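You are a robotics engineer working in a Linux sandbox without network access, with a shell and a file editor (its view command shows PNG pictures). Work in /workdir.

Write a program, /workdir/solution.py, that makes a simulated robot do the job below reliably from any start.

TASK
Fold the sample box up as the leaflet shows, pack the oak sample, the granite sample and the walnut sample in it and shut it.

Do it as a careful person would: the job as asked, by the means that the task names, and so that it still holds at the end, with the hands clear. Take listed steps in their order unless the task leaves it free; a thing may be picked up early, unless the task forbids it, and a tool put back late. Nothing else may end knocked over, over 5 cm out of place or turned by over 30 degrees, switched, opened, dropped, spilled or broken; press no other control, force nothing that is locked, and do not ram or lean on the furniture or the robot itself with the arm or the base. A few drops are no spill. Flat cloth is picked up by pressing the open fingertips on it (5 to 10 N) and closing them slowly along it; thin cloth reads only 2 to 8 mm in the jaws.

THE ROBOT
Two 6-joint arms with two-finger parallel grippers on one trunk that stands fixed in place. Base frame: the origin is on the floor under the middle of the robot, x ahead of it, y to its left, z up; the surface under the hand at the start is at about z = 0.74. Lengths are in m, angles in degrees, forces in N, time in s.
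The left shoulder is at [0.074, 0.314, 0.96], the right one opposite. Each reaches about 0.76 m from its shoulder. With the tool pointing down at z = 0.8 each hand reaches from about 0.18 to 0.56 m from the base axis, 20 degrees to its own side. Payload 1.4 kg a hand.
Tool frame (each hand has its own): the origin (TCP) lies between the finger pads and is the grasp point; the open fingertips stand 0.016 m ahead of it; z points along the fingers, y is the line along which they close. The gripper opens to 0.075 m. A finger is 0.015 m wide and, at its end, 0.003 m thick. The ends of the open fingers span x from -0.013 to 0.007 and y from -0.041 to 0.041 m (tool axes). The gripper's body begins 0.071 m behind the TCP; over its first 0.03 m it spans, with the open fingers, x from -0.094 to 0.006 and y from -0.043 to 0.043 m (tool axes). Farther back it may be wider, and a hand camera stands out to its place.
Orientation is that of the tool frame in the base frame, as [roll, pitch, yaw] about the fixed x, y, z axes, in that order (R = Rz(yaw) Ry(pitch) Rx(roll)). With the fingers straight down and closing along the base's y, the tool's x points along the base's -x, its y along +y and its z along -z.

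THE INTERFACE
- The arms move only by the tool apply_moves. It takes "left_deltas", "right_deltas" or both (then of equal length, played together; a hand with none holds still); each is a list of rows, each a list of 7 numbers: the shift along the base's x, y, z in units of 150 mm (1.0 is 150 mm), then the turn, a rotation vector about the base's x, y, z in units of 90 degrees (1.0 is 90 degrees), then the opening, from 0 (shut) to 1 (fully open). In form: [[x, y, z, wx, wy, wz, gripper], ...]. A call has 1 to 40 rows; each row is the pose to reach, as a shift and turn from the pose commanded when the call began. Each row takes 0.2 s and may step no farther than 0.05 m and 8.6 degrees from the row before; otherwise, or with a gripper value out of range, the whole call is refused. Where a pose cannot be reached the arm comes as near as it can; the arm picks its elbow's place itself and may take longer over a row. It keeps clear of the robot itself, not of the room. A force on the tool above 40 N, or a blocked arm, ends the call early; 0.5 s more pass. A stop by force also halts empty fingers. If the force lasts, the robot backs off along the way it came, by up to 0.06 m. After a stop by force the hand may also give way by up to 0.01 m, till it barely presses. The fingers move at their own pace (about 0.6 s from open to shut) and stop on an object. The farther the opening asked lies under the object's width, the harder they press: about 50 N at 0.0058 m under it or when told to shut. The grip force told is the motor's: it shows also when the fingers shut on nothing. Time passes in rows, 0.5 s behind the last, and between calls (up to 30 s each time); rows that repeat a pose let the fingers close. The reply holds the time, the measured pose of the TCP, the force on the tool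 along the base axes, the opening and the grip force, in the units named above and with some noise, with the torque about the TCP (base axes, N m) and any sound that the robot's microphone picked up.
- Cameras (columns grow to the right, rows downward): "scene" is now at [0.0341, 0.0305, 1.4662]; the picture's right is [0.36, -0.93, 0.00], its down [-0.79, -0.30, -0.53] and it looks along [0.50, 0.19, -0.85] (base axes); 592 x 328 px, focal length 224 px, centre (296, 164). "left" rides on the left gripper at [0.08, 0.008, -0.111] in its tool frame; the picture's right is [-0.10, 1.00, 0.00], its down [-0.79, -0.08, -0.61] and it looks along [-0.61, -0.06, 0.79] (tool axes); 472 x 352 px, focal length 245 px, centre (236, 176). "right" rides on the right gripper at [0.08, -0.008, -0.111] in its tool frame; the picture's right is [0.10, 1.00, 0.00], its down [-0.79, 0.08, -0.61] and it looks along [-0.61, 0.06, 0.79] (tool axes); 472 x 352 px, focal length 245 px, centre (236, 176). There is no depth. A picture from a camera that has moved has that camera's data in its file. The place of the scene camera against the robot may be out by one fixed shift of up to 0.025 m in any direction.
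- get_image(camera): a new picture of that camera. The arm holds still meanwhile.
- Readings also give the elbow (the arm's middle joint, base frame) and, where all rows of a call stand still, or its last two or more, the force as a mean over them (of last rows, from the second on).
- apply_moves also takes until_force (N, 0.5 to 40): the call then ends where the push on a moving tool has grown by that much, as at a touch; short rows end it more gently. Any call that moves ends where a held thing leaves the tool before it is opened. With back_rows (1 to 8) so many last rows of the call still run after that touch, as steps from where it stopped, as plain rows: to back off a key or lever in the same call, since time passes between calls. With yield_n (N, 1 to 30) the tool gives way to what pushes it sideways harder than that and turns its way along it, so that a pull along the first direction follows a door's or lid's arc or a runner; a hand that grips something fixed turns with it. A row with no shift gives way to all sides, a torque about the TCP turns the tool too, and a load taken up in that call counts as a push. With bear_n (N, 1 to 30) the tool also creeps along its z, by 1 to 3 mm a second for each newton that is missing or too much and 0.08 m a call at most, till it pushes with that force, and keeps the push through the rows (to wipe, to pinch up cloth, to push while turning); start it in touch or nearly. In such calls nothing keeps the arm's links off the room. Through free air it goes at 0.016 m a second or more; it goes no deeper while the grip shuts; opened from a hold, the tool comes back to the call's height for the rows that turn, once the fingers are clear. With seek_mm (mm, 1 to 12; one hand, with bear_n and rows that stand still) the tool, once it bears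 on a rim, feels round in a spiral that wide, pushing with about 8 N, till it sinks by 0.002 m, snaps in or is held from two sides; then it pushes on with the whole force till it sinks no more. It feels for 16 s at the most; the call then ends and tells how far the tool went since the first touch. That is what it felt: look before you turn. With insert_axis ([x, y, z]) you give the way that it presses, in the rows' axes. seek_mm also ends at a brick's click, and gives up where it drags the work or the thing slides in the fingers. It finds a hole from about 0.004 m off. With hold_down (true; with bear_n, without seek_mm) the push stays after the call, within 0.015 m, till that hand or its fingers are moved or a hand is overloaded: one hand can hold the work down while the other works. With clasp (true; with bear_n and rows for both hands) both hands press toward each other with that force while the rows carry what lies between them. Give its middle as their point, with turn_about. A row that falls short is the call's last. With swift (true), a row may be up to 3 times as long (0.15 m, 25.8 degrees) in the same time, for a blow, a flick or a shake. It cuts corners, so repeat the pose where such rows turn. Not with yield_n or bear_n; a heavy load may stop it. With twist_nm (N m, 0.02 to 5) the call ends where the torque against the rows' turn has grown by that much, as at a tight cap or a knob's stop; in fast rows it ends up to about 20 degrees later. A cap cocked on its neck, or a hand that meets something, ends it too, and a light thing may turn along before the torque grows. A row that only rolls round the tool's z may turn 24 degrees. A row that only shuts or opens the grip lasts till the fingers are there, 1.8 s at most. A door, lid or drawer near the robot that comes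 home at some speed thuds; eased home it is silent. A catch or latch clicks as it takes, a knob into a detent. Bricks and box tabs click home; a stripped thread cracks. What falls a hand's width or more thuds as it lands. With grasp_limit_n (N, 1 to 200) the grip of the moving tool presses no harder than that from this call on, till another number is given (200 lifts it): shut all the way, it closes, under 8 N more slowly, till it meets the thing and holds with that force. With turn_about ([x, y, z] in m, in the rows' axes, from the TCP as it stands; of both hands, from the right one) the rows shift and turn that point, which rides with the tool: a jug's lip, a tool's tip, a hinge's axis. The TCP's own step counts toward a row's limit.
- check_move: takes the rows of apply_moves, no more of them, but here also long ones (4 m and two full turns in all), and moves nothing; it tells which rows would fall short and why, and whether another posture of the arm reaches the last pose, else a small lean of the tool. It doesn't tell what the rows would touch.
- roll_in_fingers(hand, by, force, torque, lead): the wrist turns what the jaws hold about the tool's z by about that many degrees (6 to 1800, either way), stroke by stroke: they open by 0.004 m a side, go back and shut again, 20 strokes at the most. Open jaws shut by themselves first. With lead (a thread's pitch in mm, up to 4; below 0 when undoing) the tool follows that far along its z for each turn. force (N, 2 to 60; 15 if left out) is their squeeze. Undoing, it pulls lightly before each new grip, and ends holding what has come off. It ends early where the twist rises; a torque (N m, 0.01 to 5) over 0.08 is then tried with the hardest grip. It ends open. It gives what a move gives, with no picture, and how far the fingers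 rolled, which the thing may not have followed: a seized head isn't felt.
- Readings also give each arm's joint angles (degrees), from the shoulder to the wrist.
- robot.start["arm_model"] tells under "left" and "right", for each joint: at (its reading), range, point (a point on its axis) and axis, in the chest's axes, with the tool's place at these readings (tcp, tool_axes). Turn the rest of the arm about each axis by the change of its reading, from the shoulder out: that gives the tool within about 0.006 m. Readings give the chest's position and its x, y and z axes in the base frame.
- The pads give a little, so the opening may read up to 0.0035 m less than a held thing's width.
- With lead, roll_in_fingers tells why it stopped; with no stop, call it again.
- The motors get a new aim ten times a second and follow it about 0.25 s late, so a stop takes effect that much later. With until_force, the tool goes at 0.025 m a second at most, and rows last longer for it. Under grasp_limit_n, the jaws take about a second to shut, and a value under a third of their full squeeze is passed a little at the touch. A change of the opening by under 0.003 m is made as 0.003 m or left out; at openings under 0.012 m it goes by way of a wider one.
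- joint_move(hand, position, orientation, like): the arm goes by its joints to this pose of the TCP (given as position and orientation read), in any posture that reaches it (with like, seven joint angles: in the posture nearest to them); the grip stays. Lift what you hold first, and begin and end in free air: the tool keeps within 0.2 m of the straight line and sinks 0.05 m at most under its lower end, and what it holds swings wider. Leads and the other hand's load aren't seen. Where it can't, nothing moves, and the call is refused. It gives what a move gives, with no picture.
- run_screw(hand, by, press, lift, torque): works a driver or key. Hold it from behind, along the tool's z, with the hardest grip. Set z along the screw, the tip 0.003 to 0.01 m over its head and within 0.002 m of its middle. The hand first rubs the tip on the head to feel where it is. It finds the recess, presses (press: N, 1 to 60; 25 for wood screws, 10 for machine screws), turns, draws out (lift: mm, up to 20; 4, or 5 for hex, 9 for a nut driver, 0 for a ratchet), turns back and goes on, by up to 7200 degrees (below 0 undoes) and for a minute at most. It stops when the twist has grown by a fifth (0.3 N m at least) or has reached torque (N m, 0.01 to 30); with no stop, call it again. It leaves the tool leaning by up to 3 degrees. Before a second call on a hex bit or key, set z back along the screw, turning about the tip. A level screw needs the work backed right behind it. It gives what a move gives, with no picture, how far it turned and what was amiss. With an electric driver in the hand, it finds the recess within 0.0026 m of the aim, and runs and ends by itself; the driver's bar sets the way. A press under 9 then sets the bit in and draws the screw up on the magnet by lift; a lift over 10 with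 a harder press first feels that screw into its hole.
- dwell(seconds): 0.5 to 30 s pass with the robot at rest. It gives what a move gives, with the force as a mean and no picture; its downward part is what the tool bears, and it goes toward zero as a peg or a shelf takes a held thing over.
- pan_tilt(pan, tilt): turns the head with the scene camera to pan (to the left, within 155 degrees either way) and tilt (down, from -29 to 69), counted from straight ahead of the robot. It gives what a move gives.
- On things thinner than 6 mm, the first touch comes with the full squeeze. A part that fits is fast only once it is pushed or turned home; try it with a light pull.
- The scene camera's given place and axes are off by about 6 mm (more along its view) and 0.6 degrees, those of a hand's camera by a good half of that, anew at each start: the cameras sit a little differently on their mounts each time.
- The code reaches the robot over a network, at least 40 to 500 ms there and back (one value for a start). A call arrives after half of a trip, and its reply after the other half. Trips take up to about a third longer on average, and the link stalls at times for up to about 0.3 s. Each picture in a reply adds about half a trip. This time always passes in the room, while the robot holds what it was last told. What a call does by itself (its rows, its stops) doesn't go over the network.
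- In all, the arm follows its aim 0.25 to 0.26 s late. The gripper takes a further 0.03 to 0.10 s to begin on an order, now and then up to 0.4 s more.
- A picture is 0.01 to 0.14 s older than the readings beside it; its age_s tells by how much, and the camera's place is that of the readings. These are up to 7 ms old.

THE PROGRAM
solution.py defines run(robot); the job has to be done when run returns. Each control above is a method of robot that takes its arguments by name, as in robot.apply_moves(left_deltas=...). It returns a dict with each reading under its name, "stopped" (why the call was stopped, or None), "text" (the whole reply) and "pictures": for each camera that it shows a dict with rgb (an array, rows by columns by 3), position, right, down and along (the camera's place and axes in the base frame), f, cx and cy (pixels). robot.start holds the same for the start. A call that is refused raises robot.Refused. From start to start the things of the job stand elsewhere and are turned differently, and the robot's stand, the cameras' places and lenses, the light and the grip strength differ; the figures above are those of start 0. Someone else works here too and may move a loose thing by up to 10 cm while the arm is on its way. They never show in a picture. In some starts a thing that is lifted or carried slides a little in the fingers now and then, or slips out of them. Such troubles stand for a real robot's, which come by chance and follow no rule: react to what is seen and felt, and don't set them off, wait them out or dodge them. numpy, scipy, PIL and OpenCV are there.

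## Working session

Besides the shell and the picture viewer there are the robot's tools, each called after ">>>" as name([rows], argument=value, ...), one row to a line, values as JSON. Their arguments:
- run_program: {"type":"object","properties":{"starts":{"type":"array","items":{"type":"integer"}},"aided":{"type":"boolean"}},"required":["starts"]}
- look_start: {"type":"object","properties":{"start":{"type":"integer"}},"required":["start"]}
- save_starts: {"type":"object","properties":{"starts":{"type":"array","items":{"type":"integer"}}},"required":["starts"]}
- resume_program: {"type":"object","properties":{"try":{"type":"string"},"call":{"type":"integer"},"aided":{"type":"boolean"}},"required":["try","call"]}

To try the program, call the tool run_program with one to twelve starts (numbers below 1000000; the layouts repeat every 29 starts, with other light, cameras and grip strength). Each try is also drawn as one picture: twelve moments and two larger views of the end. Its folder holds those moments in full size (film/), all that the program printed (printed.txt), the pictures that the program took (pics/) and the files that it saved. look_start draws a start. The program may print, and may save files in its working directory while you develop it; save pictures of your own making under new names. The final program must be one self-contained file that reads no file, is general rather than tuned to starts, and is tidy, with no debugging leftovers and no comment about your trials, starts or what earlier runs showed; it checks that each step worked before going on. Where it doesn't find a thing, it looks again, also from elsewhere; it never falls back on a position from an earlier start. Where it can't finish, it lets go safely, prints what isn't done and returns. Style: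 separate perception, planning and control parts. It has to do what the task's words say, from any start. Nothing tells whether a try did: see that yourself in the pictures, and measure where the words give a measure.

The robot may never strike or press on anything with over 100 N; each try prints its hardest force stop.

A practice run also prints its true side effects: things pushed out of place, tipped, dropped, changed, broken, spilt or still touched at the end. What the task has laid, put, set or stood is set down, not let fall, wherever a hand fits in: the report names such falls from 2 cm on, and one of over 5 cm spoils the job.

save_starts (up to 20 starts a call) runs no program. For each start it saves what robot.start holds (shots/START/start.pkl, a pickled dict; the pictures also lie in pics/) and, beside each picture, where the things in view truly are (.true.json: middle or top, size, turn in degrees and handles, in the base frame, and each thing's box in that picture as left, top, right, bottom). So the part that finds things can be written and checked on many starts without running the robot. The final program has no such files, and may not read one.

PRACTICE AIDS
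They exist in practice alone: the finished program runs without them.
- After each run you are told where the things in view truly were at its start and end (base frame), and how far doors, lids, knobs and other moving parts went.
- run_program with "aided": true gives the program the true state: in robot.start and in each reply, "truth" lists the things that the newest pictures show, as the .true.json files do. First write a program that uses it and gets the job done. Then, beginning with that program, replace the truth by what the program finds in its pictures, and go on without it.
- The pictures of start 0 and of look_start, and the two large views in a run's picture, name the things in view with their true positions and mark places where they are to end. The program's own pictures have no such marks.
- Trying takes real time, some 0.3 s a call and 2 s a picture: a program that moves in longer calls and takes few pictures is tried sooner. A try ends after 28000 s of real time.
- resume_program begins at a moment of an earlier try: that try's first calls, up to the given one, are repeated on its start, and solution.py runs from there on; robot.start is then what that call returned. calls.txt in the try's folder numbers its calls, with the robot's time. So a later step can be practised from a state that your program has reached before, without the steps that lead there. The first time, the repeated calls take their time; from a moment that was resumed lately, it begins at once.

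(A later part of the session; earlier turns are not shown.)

```bash
cd /workdir; cat prog/p6_job.py
```

```text
# ---------------------------------------------------------------------------------------------
# The job. Each step begins with what is known of the box, and looks at what it has done.
# ---------------------------------------------------------------------------------------------

ROLLED = {'front': 90, 'top': 90, 'inner': 90, ('side', 1): 91, ('side', -1): 91,
          ('front ear', 1): 90, ('front ear', -1): 90}
SPRUNG = {'back': 45, 'lid': 40, 'tuck': 60}
SHUT = {'back': 88, 'lid': 92, 'tuck': 90}
FAINT, CLEAR = 0.22, 0.45


def sprung_back(top):
    """The angle at which a crease comes to rest after it has been bent to top."""
    return top * ramp(top, [90, 120, 160], [0.45, 0.52, 0.56])


class Job:
    def __init__(self, rig):
        self.rig, self.left, self.right = rig, rig.left, rig.right
        self.box, self.bench, self.holding, self.packed = Box(None, {}), None, False, []

    def steps(self):
        return [('finding the blank', self.get_ready),
                ('folding up the far side', self.fold_far_side),
                ('folding up the near side', self.fold_near_side),
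                ('folding in the front ears', lambda: self.fold_ears('front ear')),
                ('rolling over the front wall', self.roll_front_wall),
                ('locking the front wall', self.lock_front_wall),
                ('folding in the back ears', lambda: self.fold_ears('back ear')),
                ('folding up the back wall', self.fold_back_wall),
                ('folding the wings and the tuck flap', self.fold_lid_flaps),
                ('setting the box out for packing', self.set_out),
                ('packing the oak sample', lambda: self.pack('oak')),
                ('packing the granite sample', lambda: self.pack('granite')),
                ('packing the walnut sample', lambda: self.pack('walnut')),
                ('shutting the lid', self.shut)]

    # --- keeping track of the box ---

    def angle(self, name):
        return self.box.angles.get(name, 0)

    def headroom(self):
        """How high over the table the fingertips pass everything."""
        if self.box.pose is None:
            return 150
        top = 1000 * (np.concatenate(corners(self.box))[:, 2].max() - TABLE)
        return max(100, top + 45) + 15 * any(arm.laden() for arm in self.rig.arms)

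    def park(self, *arms):
        for arm in arms:
            self.rig.park(arm, self.headroom())

    def search(self, unsure={}):
        """Looks all over the table for the box, with the head."""
        self.let_go()
        self.park(*self.rig.arms)
        for pan, tilt in HEAD_VIEWS:
            self.rig.call('pan_tilt', pan=pan, tilt=tilt)
            picture = self.rig.picture()
            fit = track_box([picture], find_box(picture, self.box.angles, unsure), unsure, 12)
            if convincing(fit) and (self.bench or find_bench(picture)):
                self.box = fit.box
                return picture
        raise Trouble('the box is nowhere to be seen')

    def view(self, arm, plans):
        plan = self.rig.choose(arm, plans, self.headroom())
        self.rig.travel(arm, plan[0].aims[0], self.headroom())
        return self.rig.picture(arm)

    def look(self, unsure={}, u=0, other=None):
        """Looks at the box, about the point u of its middle line, and measures the unsure angles.

        other is a second guess: changed angles and their unsure ranges.
        """
        for _ in range(2):
            point, yaw = apply(self.box.pose, [u / 1000, 0, 0]), heading(self.box.pose[:, 0])
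            pictures = [self.view(self.right, survey_views(self.right.chain, point, yaw + by))
                        for by in (90, 0)]
            fits = [track_box(pictures, bent(self.box, angles), ranges)
                    for angles, ranges in [({}, unsure)] + [other] * bool(other)]
            fit = max(fits, key=lambda f: f.found * f.share)
            if convincing(fit):
                self.box = fit.box
                return
            self.search(unsure)
        raise Trouble('the box does not look as it should')

    def approach(self, arm, planner):
        """Brings the hand to the start of a plan, and makes sure that the box is still there."""
        sure = False
        for _ in range(4):
            plan = self.rig.choose(arm, planner(self.box), self.headroom())
            hover = plan[0].aims[0]
            self.rig.travel(arm, hover, max(self.headroom(), tip_height(hover) + 30))
            arm.trim()
            picture = self.rig.picture(arm)
            for sample in self.packed:
                picture.cover(picture.free, apply(self.box.pose @ sample, SAMPLE_CORNERS), 0)
            fit = refit_box([picture], self.box, 2, (6, 4, 3, 2))
            if fit.share > 0.4 and apart(fit.box.pose, self.box.pose)[0] < 6:
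                return moved(plan, fit.box.pose @ inverse(self.box.pose))
            if sure:
                return plan
            before = self.box.pose
            if arm is self.left:
                self.park(self.left)
                self.look()
                self.park(self.right)
            else:
                self.look()
            sure = apart(before, self.box.pose)[0] < 6
        raise Trouble('the box keeps moving')

    def work(self, planner):
        """Carries out a plan with the right hand, and tells whether it went to its end."""
        plan = self.approach(self.right, planner)
        try:
            self.rig.perform(self.right, plan)
        except Halted:
            self.rig.back_off(self.right)
            return False
        return True

    # --- getting ready ---

    def calibrate(self, arm, point, slack):
        pictures = []
        for view in CALIBRATION_VIEWS[arm.name]:
            for plan in calibration_views(arm.chain, point, view):
                if arm.chain.follows([plan[0].aims[0].T], arm.last.q):
                    self.rig.travel(arm, plan[0].aims[0])
                    pictures.append(self.rig.picture(arm))
                    break
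        self.park(arm)
        return calibrate_arm(arm.nominal, pictures, self.box, slack)

    def get_ready(self):
        """Finds the blank and the bench, and calibrates the right arm and the head on the blank."""
        self.search()
        before = self.box.pose
        result = self.calibrate(self.right, before[:3, 3], 20)
        picture = self.search()
        if result is None or apart(before, self.box.pose)[0] > 8:
            raise Trouble('the right hand sees the blank unclearly')
        offsets, self.box = result
        self.right.correct(offsets)
        self.rig.head_error = picture.error(fit_camera(picture, self.box, 40).cameras[0])
        picture.correct(self.rig.head_error)
        self.bench = find_bench(picture)
        if self.bench is None:
            raise Trouble('the edges of the table are not seen')

    def calibrate_left(self):
        self.park(self.right)
        result = self.calibrate(self.left, apply(self.box.pose, [0.13, 0, 0]), 0.7)
        before = self.box.pose
        self.look()
        if result is None or apart(before, self.box.pose)[0] > 5:
            raise Trouble('the left hand sees the box unclearly')
        self.left.correct(result[0])

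    # --- placing and holding the box ---

    def slide_to(self, goal, slack=15):
        for _ in range(4):
            distance, angle = apart(self.box.pose, goal)
            if distance < slack and angle < 6:
                return
            self.let_go()
            self.pin_shirt()
            planner = drag_plans if self.angle('floor') > 10 else slide_plans
            if self.work(lambda box: planner(box, goal)):
                self.box = Box(goal, self.box.angles)
            self.let_go()
            self.look()
        raise Trouble('the box does not slide to its place')

    def pin_shirt(self):
        """Keeps a blank that lies under the shirt's edge from taking the shirt along."""
        point = under_shirt(self.box, self.bench)
        if point is not None:
            self.park(self.right)
            plan = self.rig.choose(self.left, pin_plans(self.left.chain, self.bench, point))
            self.rig.travel(self.left, plan[0].aims[0], self.headroom())
            self.holding = True
            self.rig.perform(self.left, plan)

    def hold_lid(self):
        if self.left.mount is None:
            self.calibrate_left()
        if not self.holding:
            plan = self.approach(self.left, lambda box: hold_plans(self.left.chain, box))
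            self.holding = True
            self.rig.perform(self.left, plan)

    def let_go(self):
        if self.holding:
            self.holding = False
            self.rig.move({self.left: [lifted(self.left.last.aim, h) for h in (0, 40)]}, 15)
            self.park(self.left)

    # --- folding ---

    def fold_flap(self, name, top, enough, middle, flip, u):
        """Overbends a flap, pass by pass, till it stays up far enough.

        middle is the place along its crease, flip the camera's side and u where to look.
        """
        for count in range(9):
            start = self.angle(name)
            if start >= enough:
                return
            pinch = Pinch(name, start, top, count % 3 if start < 9 else 0)
            self.work(lambda box: pinch.plans(box, middle, flip))
            unsure = {name: (pinch.start - 6, max(start, sprung_back(pinch.top)) + 25)}
            if pinch.top > 90:
                unsure.update({ear: (-45, 10) for ear in NAMES if PANELS[ear].parent == name})
            self.look(unsure, u)
            if start > enough - 12:
                top += 2
        if self.angle(name) < enough - 4:
            raise Trouble('a flap does not stay up')

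    def fold_far_side(self):
        """The side is first raised where the blank lies, to have a handle for sliding it."""
        self.fold_flap(('side', -1), 132, 56, 0, -1, 0)
        self.slide_to(place_for_sides(self.bench), 25)
        self.fold_flap(('side', -1), 157, 84, 0, -1, 0)

    def fold_near_side(self):
        self.slide_to(place_for_sides(self.bench), 25)
        self.fold_flap(('side', 1), 157, 84, 0, 1, 0)

    def fold_ears(self, kind):
        self.slide_to(place_for_walls(self.bench))
        self.hold_lid()
        for name in (kind, 1), (kind, -1):
            for top in (158, 162, 166, 170):
                start = self.angle(name)
                if start < 76:
                    self.work(lambda box: ear_plans(self.right.chain, box, name, top))
                    self.look({name: (start - 10, 115), ('side', name[1]): (75, 100)},
                              40 if kind == 'back ear' else -40)
            if self.angle(name) < 76:
                raise Trouble('an ear does not stay in')

    def raise_front_wall(self):
        self.slide_to(place_for_walls(self.bench))
        self.hold_lid()
        for _ in range(3):
            if self.angle('top') + self.angle('inner') > 25:
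                return
            self.work(lambda box: front_plans(box, raise_plan))
            self.box = bent(self.box, {'front': 45, 'top': 42, 'inner': 3})
            self.look({'front': (0, 66), 'top': (0, 66)}, -50, ({'top': 0}, {'front': (0, 66)}))
        raise Trouble('the front wall does not stay up')

    def roll_front_wall(self):
        self.raise_front_wall()
        self.rig.sounds = ''
        for _ in range(4):
            self.work(lambda box: front_plans(box, roll_plan))
            self.box = bent(self.box, {'front': 55, 'top': 45})
            self.look({'front': (36, 72), 'top': (21, 66), 'inner': (0, 75)}, -30, (ROLLED, {}))
            if self.angle('front') > 80:
                return
        raise Trouble('the inner wall does not stay in')

    def lock_front_wall(self):
        self.hold_lid()
        for count, aside in enumerate((0, 0, 40, -40)):
            if count and 'click' not in self.rig.sounds:
                self.work(seat_plans)
            if 'click' not in self.rig.sounds:
                self.work(lambda box: click_plans(box, aside))
        self.look()
        if 'click' not in self.rig.sounds:
            raise Trouble('the tabs do not click home')

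    def fold_back_wall(self):
        """Leaves the lid flat on the table, with the tray tipped up on the creased back wall."""
        self.let_go()
        for top in (92, 92, 96):
            if self.angle('floor') > 28:
                return
            self.work(lambda box: back_wall_plans(box, top))
            self.box = bent(self.box, {'floor': 40, 'back': 0})
            self.look({'floor': (0, 60)}, 110, ({'floor': 0, 'back': 40}, {'back': (0, 60)}))
        if self.angle('floor') <= 28:
            raise Trouble('the back wall does not stay up')

    def fold_lid_flaps(self):
        self.slide_to(place_for_walls(self.bench), 18)
        for s in (1, -1):
            self.fold_flap(('wing', s), 166, 90, 208, s, 200)
        self.fold_flap('tuck', 120, 55, 30, 1, 240)

    def set_out(self):
        """Sets the tray on its floor where both hands reach it."""
        goal = place_for_packing(self.bench)
        for _ in range(4):
            distance, angle = apart(self.box.pose, goal)
            if distance < 22 and angle < 8 and self.angle('floor') < 4:
                return
            opening = self.angle('floor') + self.angle('back')
            if self.work(lambda box: carry_plans(box, goal)):
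                self.box = Box(goal, self.box.angles)
            self.box = bent(self.box, {'floor': 0, 'back': opening})
            self.look({'back': (20, 60)}, 40, ({'floor': opening, 'back': 0}, {'floor': (20, 60)}))
        raise Trouble('the box does not stand where it should')

    # --- packing and shutting ---

    def only(self, arm):
        """Takes the other hand out of the way."""
        self.park(self.left if arm is self.right else self.right)
        return arm

    def nearer_hand(self, point):
        return self.left if point[1] > 0 else self.right

    def peer(self, point, asides=(0, 30, -30)):
        """A close picture of a point."""
        arm = self.only(self.nearer_hand(point))
        return self.view(arm, sample_views(arm.chain, point, asides))

    def locate(self, name, points):
        """Looks about one point after the other. What may be the sample gets a second look."""
        kind, best = name if name == 'oak' else MATERIAL[name], Sample(None, FAINT)
        others = [self.box.pose @ sample for sample in self.packed]
        for point in points:
            first = self.peer(point)
            guess = find_sample(first, kind, point, others)
            if guess.score > best.score and at_hand(guess.pose[:3, 3]):
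                pictures = [first, self.peer(guess.pose[:3, 3], (35, -35, 20, -20, 0))]
                sample = match_sample(pictures, kind, guess.pose, 30, span(0, 6, 3),
                                      (-BOARD, 0, 6, 12, 18, 24), others=others)
                best = max(best, sample, key=lambda s: s.score)
            if best.score > CLEAR:
                break
        if best.pose is None:
            raise Trouble(f'the {name} sample is nowhere to be seen')
        return best

    def hand_for(self, sample):
        """The hand that takes a sample most easily and can also put it in, if there is one."""
        def first(plans):
            return next((plan for plan in plans if within_reach(arm.chain, arm.last.q, plan)), None)

        for most, arm in itertools.product((1, 3, 6, 9), (self.right, self.left)):
            plan = first(pick_plans(arm.chain, self.box, sample, most))
            if plan and first(put_plans(arm.chain, self.box, held_pose(plan, sample), self.packed)):
                return arm
        return None

    def draw_near(self, arm, sample):
        plan = self.rig.choose(arm, draw_plans(arm.chain, sample), self.headroom())
        self.rig.travel(arm, plan[0].aims[0], self.headroom())
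        self.rig.perform(arm, plan)

    def pick_up(self, arm, material, sample):
        """Returns where the sample lies in the tool frame, or None if it has not been taken."""
        plan = self.rig.choose(arm, pick_plans(arm.chain, self.box, sample), self.headroom())
        self.rig.travel(arm, plan[0].aims[0], self.headroom())
        arm.trim()
        seen = match_sample([self.rig.picture(arm)], material, sample, 20, span(0, 6, 2), span(3, 12, 3))
        if seen.score < FAINT or np.linalg.norm((seen.pose - sample)[:2, 3]) > 0.017:
            return None
        aimed = moved(plan, seen.pose @ inverse(sample))
        self.rig.perform(arm, aimed[:2])
        held_up = 1000 * (arm.T - arm.last.aim.T)[2, 3]
        take, lift = moved(aimed[2:], shift(z=held_up + 4 - FEEL))
        self.rig.perform(arm, [take])
        if not arm.laden():
            self.rig.back_off(arm)
            return None
        self.rig.perform(arm, [lift])
        return held_pose(plan, sample)

    def put_in(self, arm, material, held):
        """Sets the sample down in the tray, and returns how it is seen there."""
        plan = self.approach(arm, lambda box: put_plans(arm.chain, box, held, self.packed))
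        self.rig.perform(arm, plan)
        place = plan[1].aims[0].T @ held
        place = on_table(*place[:2, 3], heading(place[:, 0]), place[2, 3])
        picture = self.peer((place + self.box.pose)[:3, 3] / 2)
        return match_sample([picture], material, place, 24, span(0, 15, 3), pull=0.002)

    def fetch(self, material, sample):
        """Takes a sample to the tray, or at least nearer. Returns what is then known of it."""
        able = self.hand_for(sample)
        arm = self.only(able or self.nearer_hand(sample[:3, 3]))
        try:
            if not able:
                self.draw_near(arm, sample)
            elif (held := self.pick_up(arm, material, sample)) is not None:
                return self.put_in(arm, material, held)
        except Halted:
            sample = arm.T
            self.rig.back_off(arm)
            self.park(self.left)
            self.look({'back': (0, 60)}, 40)
        return Sample(sample, 0)

    def pack(self, name):
        """A sample that has been moved or has slipped is first sought where it was last."""
        last = []
        for _ in range(7):
            sample = self.locate(name, last + SEARCH_POINTS)
            if not in_tray(self.box, sample.pose):
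                sample = self.fetch(MATERIAL[name], sample.pose)
            if sample.score >= FAINT and in_tray(self.box, sample.pose):
                self.packed.append(inverse(self.box.pose) @ sample.pose)
                return
            last = [np.r_[sample.pose[:2, 3], TABLE]]
        raise Trouble(f'the {name} sample does not get into the tray')

    def shut(self):
        for _ in range(4):
            self.only(self.right)
            plans = {self.right: self.approach(self.right, tuck_plans),
                     self.left: self.rig.choose(self.left, lid_plans(self.box), self.headroom())}
            self.rig.travel(self.left, plans[self.left][0].aims[0], self.headroom())
            try:
                self.rig.perform_together(plans)
            except Halted:
                for arm in plans:
                    self.rig.back_off(arm)
            self.park(self.left)
            self.box = bent(self.box, SPRUNG)
            self.look({'back': (25, 90), 'lid': (0, 90)}, 0, (SHUT, {'lid': (66, 96)}))
            if self.angle('back') > 80 and self.angle('back') + self.angle('lid') > 170:
                return
        raise Trouble('the lid does not stay shut')

    # --- trouble ---

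    def withdraw(self):
        """Lets go of everything and takes the hands away."""
        self.let_go()
        self.park(*self.rig.arms)

    def attempt(self, step):
        """Does a step. After trouble it clears the view, looks anew and tries again."""
        for left in (2, 1, 0):
            try:
                return step()
            except Trouble:
                if not left:
                    raise
                self.withdraw()
                if self.bench:
                    self.look()


def run(robot):
    job = Job(Rig(robot))
    steps = job.steps()
    try:
        while steps:
            job.attempt(steps[0][1])
            del steps[0]
    except Trouble as trouble:
        print(f'Stopped because {trouble}. Not done: ' + ', '.join(what for what, _ in steps) + '.')
    try:
        job.withdraw()
    except Trouble as trouble:
        print(f'The hands are not parked, because {trouble}.')
```

```bash
cd /workdir; cat prog/p4_plan.py
```

```text
# ---------------------------------------------------------------------------------------------
# Planning: each planner yields plans, best first. A plan is a list of strokes that begins and
# ends in free air. An aim tells the tool's pose, its opening and the load that it is to exert.
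# ---------------------------------------------------------------------------------------------

NOTHING = np.zeros(3)
HARDEST = 200
Aim = namedtuple('Aim', 'T width force torque', defaults=(NOTHING, NOTHING))
Stroke = namedtuple('Stroke', 'aims step hold squeeze exact', defaults=(25, 1, HARDEST, False))
ramp = np.interp


def attitude(yaw=0, lean=0, pitch=0):
    """The hand pointing down: lean rolls it about its x, pitch points it away from its camera."""
    return turn(Z, yaw) @ turn(X, lean) @ turn(Y, -pitch) @ DOWN


def pointing(point, bearing, lean):
    """The hand at a point, leaning so that it points along a bearing, its camera to the side."""
    return pose(point) @ turn(Z, bearing) @ turn(Y, -lean) @ attitude(90)


def tilted(chain, T, deg, about=None):
    """A pose tilted about a point so that the hand comes nearer to the shoulder."""
    about = T[:3, 3] if about is None else about
    return turn(np.cross(Z, chain.inward(T)), deg, 1000 * about) @ T


def tips(T, width=0, force=NOTHING, torque=NOTHING, finger=0):
    """The aim that puts the middle of the fingertips at T, or the inner face of one finger."""
    tool = T @ shift(0, -finger * width / 2, -TIP)
    return Aim(tool, width, force, torque + np.cross(T[:3, 3] - tool[:3, 3], force))


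def lifted(aim, height):
    return Aim(up(aim.T, height), aim.width)


def loaded(aim, share):
    return aim._replace(force=share * aim.force, torque=share * aim.torque)


def moved(plan, T):
    return [stroke._replace(aims=[aim._replace(T=T @ aim.T) for aim in stroke.aims]) for stroke in plan]


def within_reach(chain, q, plan):
    """The harder a plan presses, the farther it has to keep the joints from their stops."""
    aims = [aim for stroke in plan for aim in stroke.aims]
    room = np.radians(3 + 0.2 * max(np.linalg.norm(aim.force) for aim in aims))
    return chain.follows([aim.T for aim in aims], q, room)


def tip_height(aim):
    return 1000 * (apply(aim.T, [0, 0, TIP / 1000])[2] - TABLE)


def aloft(chain, q, aim, height):
    """An aim above the given one with the fingertips at least so high over the table."""
    T = up(aim.T, max(0, height - tip_height(aim)))
    for pull, tilt in ((0, 0), (20, 0), (40, 0), (60, 10), (90, 15), (120, 25), (160, 30)):
        over = tilted(chain, pose(pull / 1000 * chain.inward(T)) @ T, tilt)
        if chain.follows([over], q):
            return Aim(over, aim.width)
    return Aim(aim.T, aim.width)


# --- looking ---

PARK = {'left': pose([0.26, 0.3, 1.0]) @ attitude(),
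        'right': pose([0.27, -0.46, 1.0]) @ attitude(-37)}
CAMERA = np.array([0.08, 0, -0.111])
HEAD_VIEWS = [(-25, 55), (-10, 60), (-40, 50), (-25, 66), (0, 50)]
# Tool poses for calibration, from the point looked at: x, y, z, yaw, lean and pitch.
CALIBRATION_VIEWS = {
    'right': [(-60, 0, 260, 0, 0, -8), (-60, 0, 130, 0, 0, 0), (-30, -130, 100, 0, 55, 25),
              (-60, -50, 100, -40, -10, 10), (0, 40, 140, -85, 0, 0), (0, 60, 250, -80, 0, -5),
              (-20, 110, 110, 0, -50, 30), (60, -30, 130, 30, 10, 30), (20, 0, 150, 10, 25, 5),
              (0, -60, 140, 85, 0, 0), (-20, -70, 250, 75, 0, -5)],
    'left': [(-60, 180, 220, -60, 0, 10), (-40, 130, 140, -60, 0, 25), (-60, 100, 110, -90, 0, 30),
             (-60, 100, 100, -140, 35, 0), (0, 140, 130, -100, 20, 35), (40, 130, 110, -50, 0, 45),
             (-100, 80, 120, -20, -30, 15), (-100, 60, 100, 0, -35, 10), (20, 130, 110, 30, -45, 0)]}


def calibration_views(chain, point, view):
    T = pose(point) @ shift(*view[:3]) @ attitude(*view[3:])
    for pull in (0, 0.03, 0.06, 0.09):
        yield [Stroke([Aim(pose(pull * chain.inward(T)) @ T, OPEN)])]


def survey_views(chain, point, bearing, height=370):
    """Views of a point from high up, looking along a bearing or against it, the jaws shut."""
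    for tilt, aside in itertools.product((0, 8, 16, 24, 32), (0, 20, -20)):
        own = chain.bearing(pose(point))
        for yaw in sorted((bearing + aside, bearing + aside + 180), key=lambda a: abs(wrap(a - own))):
            camera = pose(point) @ turn(Z, yaw) @ shift(-0.4 * height, 0, height) @ attitude(pitch=-8)
            yield [Stroke([Aim(tilted(chain, camera @ pose(-CAMERA), tilt, point), 0)])]


# --- folding a flap that hangs on a panel on the table ---

class Pinch:
    """Folds a flap by closing the jaws across its crease.

    One finger is the anchor: it presses the panel on the table. The other catches the flap's edge
    and drives it up and over, while the hand leans so that the edge does not have to slide. At
    last the driving fingertip bears on the flap's face, as far from the crease as it can.
    """
    MOST_LEAN = 32

    def __init__(self, name, start, wanted, dip=0):
        panel = PANELS[name]
        self.name, self.dip, self.flat = name, dip, start < 9
        self.start = 0 if self.flat else start
        self.outward = np.cross(Z, panel.axis)
        self.width = max((np.array(panel.outline) - panel.about[:2]) @ self.outward[:2])
        self.anchor = min(70 - 3 * self.flat - self.width * cos(self.start), 67)
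        self.top = next((a for a in np.arange(self.start, wanted) if self.barred(a)), wanted)

    def edge(self, angle, inset=0):
        """Where the flap's edge, or a point inside it, lies from the anchor's tip."""
        along = self.width - inset
        return np.array([self.anchor + along * cos(angle) + 1.5 * sin(angle),
                         along * sin(angle) - 1.5 - 1.5 * cos(angle)])

    def sticking_lean(self, angle):
        edge, depth = self.edge(min(angle, 125)), max(self.edge(self.start)[1], 0)
        return heading(edge) - np.degrees(np.arcsin(depth / np.linalg.norm(edge))) - self.dip

    def lean(self, angle):
        bearing = min(heading(self.edge(max(angle, 120), 8)), self.MOST_LEAN)
        least = ramp(angle, [0, 30, max(70, self.start), 120], [-10, 0, 0, bearing])
        return np.clip(self.sticking_lean(angle), least, bearing)

    def barred(self, angle):
        """Whether the edge would jam on the driving finger, or the flap would lift the anchor."""
        lean = self.lean(angle)
        jams = self.sticking_lean(angle) > self.MOST_LEAN + 2 and angle - lean < 45
        return jams or self.flat and angle >= 50 or angle > 132 and self.anchor < 0.9 * self.width

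    def gap(self, angle):
        lean = self.lean(angle)
        points = self.edge(angle, np.linspace(0, self.width, 200)).T - [0, 2.5 * sin(lean)]
        between = points @ [-sin(lean), cos(lean)] >= 0
        between[0] = True
        return (points @ [cos(lean), sin(lean)])[between].max()

    def plans(self, box, middle, flip):
        """middle is the place along the crease; flip tells on which side the camera is."""
        panel = PANELS[self.name]
        for side, pitch, along in itertools.product((flip, -flip), (0, 10, 20, 30), (0, -20, -40)):
            at = np.array(panel.about) * [1, 1, 0] + (middle + along) * np.abs(panel.axis)
            crease = box.pose @ pose(at / 1000, np.c_[panel.axis, self.outward, Z])
            yield self.plan(crease, side, pitch)

    def plan(self, crease, flip, pitch):
        def jaws(lean, width, press=0, push=0, torque=0, height=0):
            T = (crease @ shift(0, -self.anchor - 2.5, 3 + height) @ turn(X, lean)
                 @ attitude(90 - 90 * flip, 0, pitch) @ shift(-7 * np.sign(pitch), 2.5 * flip))
            return tips(T, width, -press * Z - push * crease[:3, 1], torque * crease[:3, 0], -flip)

        def at(angle, lead, share=1, torque=0):
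            lean, gap = self.lean(angle), self.gap(angle)
            press, push = ramp(lean, [20, 32], [26, 23]), ramp(lean, [20, 32], [5, 3])
            aim = jaws(lean, gap - min(lead, 2.5) * (angle > 100), share * press, share * push, torque)
            return aim._replace(width=np.clip(gap - lead, 0, OPEN))

        first, last, torque = self.lean(self.start), self.lean(self.top / 2), -0.3 * self.flat
        angles = np.linspace(self.start, self.top, min(int((self.top - self.start) / 4.5) + 2, 22))[1:]
        early = [a for a in angles if a - self.lean(a) < 62]
        late = angles[len(early):]
        fold = [at(a, 12, torque=ramp(a, [0, 15, 70], [0, 0.2, 0])) for a in early]
        fold += [at(a, ramp(a, [late[0], late[0] + 25], [12, 2.5]),
                    torque=-0.3 * max(sin(a - 90 - self.lean(a)), 0)) for a in late]
        back = [at(a, 0, share) for a, share in
                zip(np.linspace(self.top, self.top / 2, 8)[1:], np.linspace(0.9, 0.4, 7))]
        landing = [jaws(first, OPEN, press) for press in (0, 2, 4, 5, 6, 9, 14, 20)]
        pressing = jaws(first, OPEN, 26, torque=torque)
        catch = [pressing._replace(width=70), pressing._replace(width=65),
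                 at(self.start, 12, torque=torque)]
        return [Stroke([jaws(first, OPEN, height=55), jaws(first, OPEN, height=8), *landing,
                        pressing], 12),
                Stroke(catch, hold=4, squeeze=18 if self.flat else 12),
                Stroke([*fold, *fold[-1:] * 3, *back, jaws(last, OPEN, 8), jaws(last, OPEN),
                        jaws(last, OPEN, height=55)], squeeze=20)]


# --- holding and moving the box ---

def place_for_sides(bench):
    """Both side walls lie clear of the robot's body and of the other things."""
    y = min(bench.right + 0.14, bench.shirt - 0.34)
    return on_table(ramp(y, [-0.47, -0.42], [0.375, 0.395]), y, 48)


def place_for_walls(bench):
    """The lid points to the left hand, and the inner wall overhangs the table's right edge."""
    y = min(bench.right + 0.145, bench.shirt - 0.33)
    x, yaw = (ramp(y, [-0.47, -0.42, -0.37], at) for at in ([0.36, 0.38, 0.39], [75, 83, 89]))
    return on_table(max(x, bench.front + 0.11), y, yaw)


def place_for_packing(bench):
    """Both hands reach the tray."""
    return on_table(max(0.35, bench.front + 0.07), min(bench.shirt - 0.12, -0.16), 90)


def hold_plans(chain, box):
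    """Presses the lid on the table with the shut fingers, leaning out of the other hand's way."""
    point = apply(box.pose, [0.258, 0, 0.004])
    for lean, aside in ((40, 20), (40, 10), (44, 10), (44, 0)):
        T = pointing(point, chain.bearing(pose(point)) - aside, lean)
        yield [Stroke([tips(up(T, 70)), tips(up(T, 8)), tips(T), tips(T, force=-18 * Z)], 15)]


def pin_plans(chain, bench, point):
    """Presses the shirt on the table beside a point, with the open fingertips."""
    x = np.clip(point[0], bench.shirt_front + 0.05, bench.shirt_back - 0.05)
    for pitch in (20, 10, 30):
        T = on_table(x, point[1] + 0.03) @ shift(z=8) @ attitude(-90, 0, pitch)
        yield [Stroke([tips(up(T, 70), 60), tips(up(T, 25), 60), tips(T, 60, -10 * Z)], 15)]


def take_strokes(grip, width=30):
    return [Stroke([tips(up(grip @ shift(z=-50), 20), width), tips(grip @ shift(z=-50), width),
                    tips(grip, width)]),
            Stroke([tips(grip, w) for w in (width / 2, 0)], hold=4)]


def leave_strokes(grip, width=30):
    return [Stroke([tips(grip, w) for w in np.linspace(0, width, 5)[1:]], hold=2),
            Stroke([tips(grip @ shift(z=-60), width)])]


def slide_plans(box, goal):
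    """Takes the box by its far side wall and slides it to a pose.

    It is turned a little short of its goal, so that the lid sweeps clear of the other things.
    """
    yaw, outward = heading(box.pose[:, 0]), 35 * cos(box.angles['side', -1])
    for short, pitch in itertools.product((0.03, 0), (0, -15, 15, -30)):
        grip = shift(30, -101.5 - outward, 22) @ attitude(pitch=pitch)
        x, y = goal[:2, 3] - [0, short]
        way = [on_table(x, y, yaw), on_table(x, y, heading(goal[:, 0])), goal]
        yield [*take_strokes(box.pose @ grip, 50),
               Stroke([tips(up(T @ grip, 1)) for T in way], 12, 2), *leave_strokes(goal @ grip, 50)]


def tray_grip(box, tipped):
    """The grip on the far side wall when the tray is tipped so far about its back crease."""
    return box.pose @ turn(Y, tipped, BACK_CREASE) @ shift(-10, -101.5, 16) @ attitude(pitch=35)


def twisted(box, deg, about):
    return Box(box.pose @ turn(Z, deg, about), box.angles)


def back_wall_plans(box, top):
    """Creases the back wall by tipping the tray up over the lid, and lets it come back.

    Meanwhile the box is twisted on the table as far as the hand needs it.
    """
    def tipping(angle, twist, share=1):
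        now = twisted(start, twist, BACK_CREASE)
        return tips(tray_grip(now, angle), 0, -3 * share * Z,
                    0.3 * share * min(angle / 20, 1) * now.pose[:3, 1])

    twists = itertools.product((0, 5, 10, 15, 20), (0, 10, 20, 30, 40), (0, 5, 10, 15))
    for first, most, last in sorted(twists, key=lambda t: 2 * t[0] + t[1] + 2 * t[2]):
        start, tipped = twisted(box, -first, (-10, -101.5, 0)), box.angles.get('floor', 0)
        there = [tipping(a, (first + most) * a / top) for a in np.linspace(tipped, top, 24)]
        back = [tipping((0.44 + 0.56 * s) * top, first + last + s * (most - last), s)
                for s in np.linspace(1, 0, 13)]
        yield [*take_strokes(tray_grip(start, tipped), 40), Stroke(there, hold=12),
               Stroke(back, hold=2), *leave_strokes(back[-1].T @ shift(z=TIP))]


def drag_plans(box, goal):
    """Takes the tipped tray by its far side wall and drags the box to a pose, the lid down."""
    for twist in (0, 3, 5):
        first, last = (tray_grip(place, box.angles['floor'])
                       for place in (box, twisted(Box(goal, {}), twist, BACK_CREASE)))
        yield [*take_strokes(first, 40), Stroke([tips(last)], 12, 2), *leave_strokes(last)]


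def carry_plans(box, goal):
    """Takes the tray by its far side wall, levels it and sets it down at a pose."""
    tipped, there = box.angles.get('floor', 0), Box(goal, {})
    for twist in (0, 5, 10, 15, 20):
        start = twisted(box, -twist, (-10, -101.5, 0))
        lower = [tips(tray_grip(start, a)) for a in np.linspace(tipped, min(tipped, 10), 6)]
        over = tips(up(tray_grip(there, min(tipped, 6)), 10))
        yield [*take_strokes(tray_grip(start, tipped), 40), Stroke(lower),
               Stroke([lifted(lower[-1], 6), over, tips(tray_grip(there, 0), force=-2 * Z)], 15, 2),
               *leave_strokes(tray_grip(there, 0))]


# --- the ears and the front wall ---

SEAT = 12


def ear_plans(chain, box, name, top):
    """One finger sweeps the ear inward and pinches it against its side wall.

    At first the finger slides toward the crease, so that its push does not turn the box.
    """
    end, s = 1 if name[0] == 'back ear' else -1, name[1]
    start, wall = box.angles.get(name, 0), frame(box, ('side', s))
    crease = wall @ from_axes(np.array([end * 73.2, s * 127, 1.5]) / 1000,
                              [-end * X, np.cross(-s * Y, -end * X), -s * Y])
    finger = np.sign(crease[:3, 1] @ wall[:3, 2])

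    def at(angle, tilt, clear=7, share=1):
        radius = ramp(angle, [0, 70, 110], [52, 38, 42])
        along = -radius * cos(angle) - 1.5 * sin(angle)
        inward = radius * sin(angle) - 1.5 * cos(angle) - ramp(angle, [60, 95], [6, 0])
        across = cos(angle) * ramp(clear, [0, 3], [angle < 90, 1])
        drag = ramp(angle - start, [0, 20, 70, 100], [0, 1.2, 1, 0])
        force = share * 0.026 * max(angle - start + 10, 0) * (
            sin(angle) * crease[:3, 0] + across * wall[:3, 2])
        force += share * drag * (cos(angle) * crease[:3, 0] - sin(angle) * wall[:3, 2])
        T = tilted(chain, crease @ shift(along - ramp(angle, [0, 70], [0, 7]), finger * inward), tilt)
        return tips(T, max(inward + 1.5 + clear, 4), force, finger=finger)

    for tilt in (0, 4, -4, 8, -8, 12, -12, 16, 20):
        first, last = at(start - 14, tilt, share=0), at(80, tilt, 8, 0)
        back = zip(np.linspace(top - 10, 95, 6), np.linspace(0.8, 0, 6))
        yield [Stroke([lifted(first, 50), first]),
               Stroke([at(a, tilt, ramp(a, [110, 140], [7, 0])) for a in np.linspace(start, top, 22)],
                      hold=4),
               Stroke([*(at(a, tilt, -1.5, share) for a, share in back), last, lifted(last, 50)])]


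def front_grip(box, u, z, lean=0, pitch=22):
    """The jaws across the front wall, with the camera toward the robot."""
    return box.pose @ shift(u, 0, z) @ attitude(-90, lean, ramp(lean, [-30, 0, 20], [2, 8, pitch]))


def front_point(angles, name, radius, depth=0):
    """The place (u, z) on a panel of the front so far from its crease and under its outer face."""
    face = frame(Box(np.eye(4), dict(zip(('front', 'top', 'inner'), angles))), name)
    return 1000 * apply(face, np.array([PANELS[name].about[0] - radius, 0, depth]) / 1000)[::2]


def front_force(box, angle, normal, along=0):
    """A force on a panel of the front that stands at an angle: on its face, and toward its root."""
    return box.pose[:3, :3] @ turn(Y, angle)[:3, :3] @ [along, 0, normal]


def front_plans(box, plan):
    for pitch, aside in ((22, 12), (28, 12), (28, 20), (34, 20), (34, 28)):
        yield plan(Box(box.pose @ shift(y=aside), box.angles), pitch)


def raise_plan(box, pitch):
    """One finger lifts the front wall by the inner wall's edge, and overbends it so that it goes
    slack. The other then backs it just under its top, while the hand leans to crease it there."""
    moment, start = 0.28, box.angles.get('front', 0)

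    def on_edge(front, normal, along, out=0, depth=20, steep=-2):
        angles = front, *np.minimum(0.3 * (front - start), 9) * np.ones(2)
        T = front_grip(box, *front_point(angles, 'inner', 48 + out),
                       min(22, 90 - sum(angles) - steep), pitch)
        return tips(T @ shift(z=depth), ramp(front, [6, 40], [OPEN, 30]),
                    front_force(box, sum(angles), normal, along), finger=-1)

    def backed(front, top, foot, head, steep=3, play=0):
        """foot and head are the shares of the full moment in the wall's two creases."""
        angles = front, top, 11 * head
        lean = 90 - sum(angles) - steep
        anchor = front_point(angles, 'front', WALL - 9, CARD + play / 2)
        width = (anchor - front_point(angles, 'inner', 48)) @ [cos(lean), sin(lean)]
        force = front_force(box, front, (foot - head) * moment / 0.049)
        return tips(front_grip(box, *anchor, lean), width + play / 2, force,
                    (foot + 4 * head) / 5 * moment * box.pose[:3, 1], 1)

    first, free = on_edge(start, 0, 0, 15), backed(44, 42, 0, 0, 6, 24)
    lift = [on_edge(a, ramp(a - start, [0, 25, 65], [0, 1.5, 2.7]),
                    ramp(a, [0, 25, 45, 65], [5.5, 5, 2.5, 2]), 0, ramp(a, [45, 84], [20, 30]))
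            for a in np.linspace(start, 84, 22)]
    deeper = [on_edge(70, 1.5, 1, 0, 32, 3), on_edge(58, 0.5, 0.5, 0, 34, 8),
              on_edge(58, 0.5, 1, 0, 61, 8)]
    bend = [backed(*state) for state in
            ((70, 10, 1, 0.6, 7, 8), (88, 13, 1.1, 1, 5, 2), (88, 26, 1, 1), (82, 38, 0.8, 1),
             (68, 54, 0.5, 1), (54, 70, 0.2, 1), (40, 86, 0, 1, 2))]
    return [Stroke([lifted(first, 70), first, on_edge(start, 0, 0), lift[0]], 15, 2),
            Stroke(lift + deeper, 8), Stroke(bend, 10, 4),
            Stroke([backed(42, 62, 0, 0.4), backed(44, 42, 0, 0, 6, 6), free], 10),
            Stroke([lifted(free, 80)])]


def roll_plan(box, pitch):
    """One finger pushes the creased inner wall over into the tray, and the jaws close the fold.

    The front wall has to stand upright against the ears, no more and no less, by the time the
    inner wall comes down on them. The outer finger keeps it there.
    """
    def on_face(front, top, inner, radius, push, press, lean, gap=0, out=0):
        angles = front, max(top, box.angles['top']), max(inner, box.angles['inner'])
        u, z = front_point(angles, 'inner', radius, -out)
        T = front_grip(box, u, z, lean, pitch) @ shift(-7, -ramp(lean, [0, 20], [0, 3]))
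        width = min((u + 78.5 + gap) / cos(lean) - ramp(lean, [0, 20], [0, 3]), 60)
        return tips(T, width, front_force(box, 90, push, press), finger=1)

    first = on_face(42, 42, 0, 32, 0, 0, 22, 150, 25)
    upright = [on_face(*state) for state in (
        (42, 42, 0, 32, 0, 0, 22, 150), (58, 46, 2, 32, 1.8, 0.4, 20, 100),
        (73, 53, 4, 32, 2.6, 1.3, 20, 60), (85, 61, 6, 33, 3, 2.4, 20, 24))]
    level = [on_face(87, 68, 8, 34, 2.4, 3.8, 18, 12), on_face(88, 78, 10, 35, 1.3, 6, 14, 3)]
    down = [on_face(89, 88, 13, 36, 0.5, 8, 10), on_face(90, 96, 22, 37, 0.3, 9, 6),
            on_face(90, 96, 40, 38, 1, 8, 3),
            tips(front_grip(box, -63, SEAT), 31, front_force(box, 90, 1.2, 6))]
    shut = [tips(front_grip(box, -73.1, SEAT), w, front_force(box, 90, 1, 3)) for w in (11, 0)]
    return [Stroke([lifted(first, 50), first]), Stroke(upright, 8, exact=True),
            Stroke(level, 6, exact=True), Stroke(down, 6, exact=True), Stroke(shut, 3, 4),
            *seat_strokes(box)]


def seat_strokes(box):
    """With the rolled wall lightly in the jaws, pushes down, so that the tabs find their slots."""
    high, low = front_grip(box, -73.1, SEAT), front_grip(box, -73.1, 5)
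    push = [tips(high, 0, -16 * Z)] * 4 + [tips(low, 0, -16 * Z)] * 3
    return [Stroke(push + [tips(low)], 4, 1, 14), *leave_strokes(low, 70)]


def seat_plans(box):
    yield take_strokes(front_grip(box, -73.1, SEAT), 50) + seat_strokes(box)


def click_plans(box, aside):
    """Presses on the top of the rolled wall, so that its tabs go home."""
    T = box.pose @ shift(-72, aside, 54) @ attitude(-30)
    yield [Stroke([tips(up(T, 40)), tips(T)], 12),
           *(Stroke([tips(T, force=-press * Z)], hold=3) for press in (8, 16, 28)),
           Stroke([tips(T), tips(up(T, 40))])]



# --- packing ---

FEEL = 10
SEARCH_POINTS = [np.array([x, y, TABLE]) for x in (0.6, 0.45, 0.3)
                 for y in (0.15, 0.35, -0.05, -0.25, -0.45)]


def at_hand(point):
    """Whether a point is near enough to a shoulder to be looked at closely."""
    return np.hypot(point[0] - 0.06, abs(point[1]) - 0.3) < 0.74


def sample_views(chain, point, asides):
    """Views in which a point lies well clear of the fingers, as steep as they can be."""
    for slant, aside in itertools.product((20, 28, 34, 40, 46, 52, 57), asides):
        camera = (pose(point) @ turn(Z, chain.bearing(pose(point)) + aside)
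                  @ shift(-300 * sin(slant) / cos(slant), 0, 300) @ attitude(pitch=slant - 16))
        yield [Stroke([Aim(camera @ pose(-CAMERA), 0)])]


def fouls(box, T, lowest):
    """Whether the gripper's body or the camera would touch the box or come too near the table."""
    middle, rays = T @ shift(z=-120), 1.05 * (BULK + [0, 0, 0.12])
    return (depths(inverse(middle) @ frames(box), rays).min() < 1
            or apply(T, BULK)[:, 2].min() < TABLE + lowest / 1000)


def hovering(chain, aim, height):
    return Aim(pose(height / 3000 * chain.inward(aim.T)) @ up(aim.T, height), aim.width)


def pick_plans(chain, box, sample, most=9):
    """Takes a sample across its width, in ways that are no more awkward than most.

    The open fingers first feel for what it lies on. Far out, the hand is turned toward the
    shoulder: it comes down by the sample's end, slides along its near side, and the jaws square it.
    """
    def awkward(way):
        (skew, short), pitch, lean = way
        return (skew / 16) ** 2 + (short / 16) ** 2 + (pitch / 20 - 1) ** 2 + (lean / 6) ** 2

    off = wrap(2 * (chain.bearing(sample) - heading(sample[:, 0]))) / 2
    foot, side = pose(sample[:3, 3]) @ turn(Z, chain.bearing(sample) - off), np.sign(off)
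    skews = [*itertools.product((0, 8, 15), (0, 10, 20)), (22, 5), (22, 12), (30, 6)]
    ways = itertools.product(skews, (0, 10, 20, 27, 34, 40, 45, 48), (0, 5, 10))
    for (skew, short), pitch, lean in sorted((w for w in ways if awkward(w) <= most), key=awkward):
        def jaws(width, along=0, across=0):
            height = 2 + 25 * sin(lean) + 7 * sin(pitch)
            return tips(foot @ shift(along - short, side * across, height)
                        @ attitude(side * skew, side * lean, pitch), width)

        shut, way_in = jaws(0), [jaws(min(66 + skew, OPEN))] * 2
        if skew > 20:
            back, snug = 48 - short - 37.5 * sin(skew), 37.5 * cos(skew) - 6 * sin(skew) - 25
            way_in = [jaws(OPEN, -back, -5), jaws(OPEN, -back, snug), jaws(OPEN, 0, snug)]
        if chain.spans(shut.T) and not fouls(box, shut.T, 34 if skew < 20 else 22):
            yield [Stroke([hovering(chain, way_in[0], 60), lifted(way_in[0], 28)]),
                   Stroke([lifted(way_in[0], -FEEL)], 8, 2),
                   Stroke([*way_in, *way_in[-1:] * 2, shut], 6, 3),
                   Stroke([lifted(shut, 15), hovering(chain, shut, 60)], 12)]


def draw_plans(chain, sample):
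    """Presses on a sample that lies too far out, and draws it a little toward the shoulder."""
    inward = chain.inward(sample)
    end = np.sign(inward @ sample[:3, 0])
    point = apply(sample, [0.016 * end, 0, SAMPLE_SIZE[2] / 1000]) + 0.006 * inward
    for lean in (35, 42, 48, 53):
        first, last = (pointing(point + by * inward, chain.bearing(sample), lean) for by in (0, 0.026))
        yield [Stroke([hovering(chain, tips(first), 60), tips(up(first, 18))]),
               Stroke([tips(first), tips(first, force=-6 * Z)], 6, 2),
               Stroke([tips(last, force=3 * inward - 6 * Z)], 4, 3),
               Stroke([tips(last), hovering(chain, tips(last), 60)], 12)]


def held_pose(plan, sample):
    """Where a sample lies in the tool frame once the jaws have squared it."""
    T = plan[2].aims[-1].T
    foot, normal = apply(inverse(T), sample[:3, 3]) * [1, 0, 1], unit(T[2, :3] * [1, 0, 1])
    return from_axes(foot, [np.cross(Y, normal), Y, normal])


def put_plans(chain, box, held, packed):
    """Sets a sample on the tray's floor beside those that are packed, or else on one of them.

    These are given in the box frame. If the hand has to be pitched otherwise than it was, the
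    sample turns in the loosened jaws.
    """
    def taken(v):
        return any(abs(1000 * other[1, 3] - v) < 44 for other in packed)

    def awkward(way):
        v, u, _, change, lean = way
        return 30 * slots[v] + v / 19 + (u / 15) ** 2 + (change / 12) ** 2 + (lean / 6) ** 2

    slots = {v: taken(v) for v in (-57, 0, 57)}
    ways = itertools.product(slots, (-12, 0, 12, 24), (0, 180), (0, 8, -8, 16, -16, -24),
                             (0, 5, -5, 10, -10))
    for v, u, yaw, change, lean in sorted(ways, key=awkward):
        T = (box.pose @ shift(u, v, CARD + SAMPLE_SIZE[2] * slots[v]) @ turn(Z, yaw)
             @ turn(Y, -change) @ turn(X, lean) @ inverse(held))
        down, free = Aim(T, 0), Aim(T, 58)
        if chain.spans(T) and not fouls(box, T, 12):
            yield [Stroke([hovering(chain, down, 100), lifted(down, 70), lifted(down, 20)], 12),
                   Stroke([down, Aim(T, 0, -5 * Z)], 5, 2, 20), Stroke([down, free], hold=4),
                   Stroke([lifted(free, 62), hovering(chain, free, 100)], 15)]


def in_tray(box, sample):
    """Whether a sample lies in the tray, clear of where the lid's flaps will go."""
    points = 1000 * apply(inverse(box.pose) @ sample, SAMPLE_CORNERS)
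    return (points > [-64, -94, -10]).all() and (points < [80, 94, 48]).all()


# --- shutting: the two hands' plans have their strokes side by side ---

AJAR = 68


def lid_plans(box):
    """The left fingertips push the lid over, and down once the tuck flap is in."""
    def on_lid(back, lid, push, clear=3):
        face, total = frame(bent(box, {'back': back, 'lid': lid}), 'lid'), back + lid
        point = apply(face, np.array([ramp(total, [40, 110], [245, 225]), 0, -clear]) / 1000)
        lean = ramp(total, [40, 90, 160], [70, 65, last])
        return tips(pointing(point, heading(box.pose[:, 0]) - 180 + aside, lean), 0, push * face[:3, 2])

    back, lid = min(box.angles['back'], 82), min(box.angles.get('lid', 0), AJAR - 10)
    for aside, last in itertools.product((12, 20, 4, 28), (42, 48)):
        first = on_lid(back, lid, 0, 22)
        behind = [Aim(first.T @ shift(z=-by), 0) for by in (70, 50)]
        upright = [on_lid(a, max(lid, (a - back) / 4), (a - back) / 30) for a in np.linspace(back, 82, 10)]
        over = [on_lid(ramp(a, [50, AJAR], [82, 88]), a, ramp(a, [50, AJAR], [1.4, 2.5]))
                for a in np.linspace(max(lid, 13), AJAR, 12)]
        yield [Stroke([lifted(behind[0], 30), behind[1], first]), Stroke(upright + over), Stroke([]),
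               Stroke([on_lid(88, AJAR, push) for push in (2.5, 3, 4.5, 5)]),
               Stroke([on_lid(90, a, 8) for a in (72, 75, 78, 81)]), Stroke([]),
               Stroke([*(on_lid(90, a, 10) for a in (84, 87, 90)), on_lid(90, 90, 14)]),
               Stroke([on_lid(90, 90, 0), on_lid(90, 90, 0, 40)])]


def tuck_plans(box):
    """The right fingertips keep the box from sliding, then push the tuck flap in over the wall."""
    def at(u, z, lean, push=0):
        return tips(box.pose @ shift(u, 0, z) @ attitude(-90, lean), 0, push * (box.pose[:3, 0] + 0.4 * Z))

    stop = at(-82, 42, 35)
    yield [Stroke([Aim(up(stop.T @ shift(z=-30), 40), 0), Aim(stop.T @ shift(z=-12), 0), stop]),
           Stroke([]), Stroke([at(-108, 45, 35), at(-108, 56, 14)]),
           Stroke([at(u, 56, 14, ramp(u, [-94, -84, -66], [0, 4, 6]))
                   for u in (-98, -92, -86, -82, -78, -74, -71, -68, -65)]),
           Stroke([]), Stroke([at(-80, 58, 14), at(-105, 75, 20)]), Stroke([]), Stroke([])]
```

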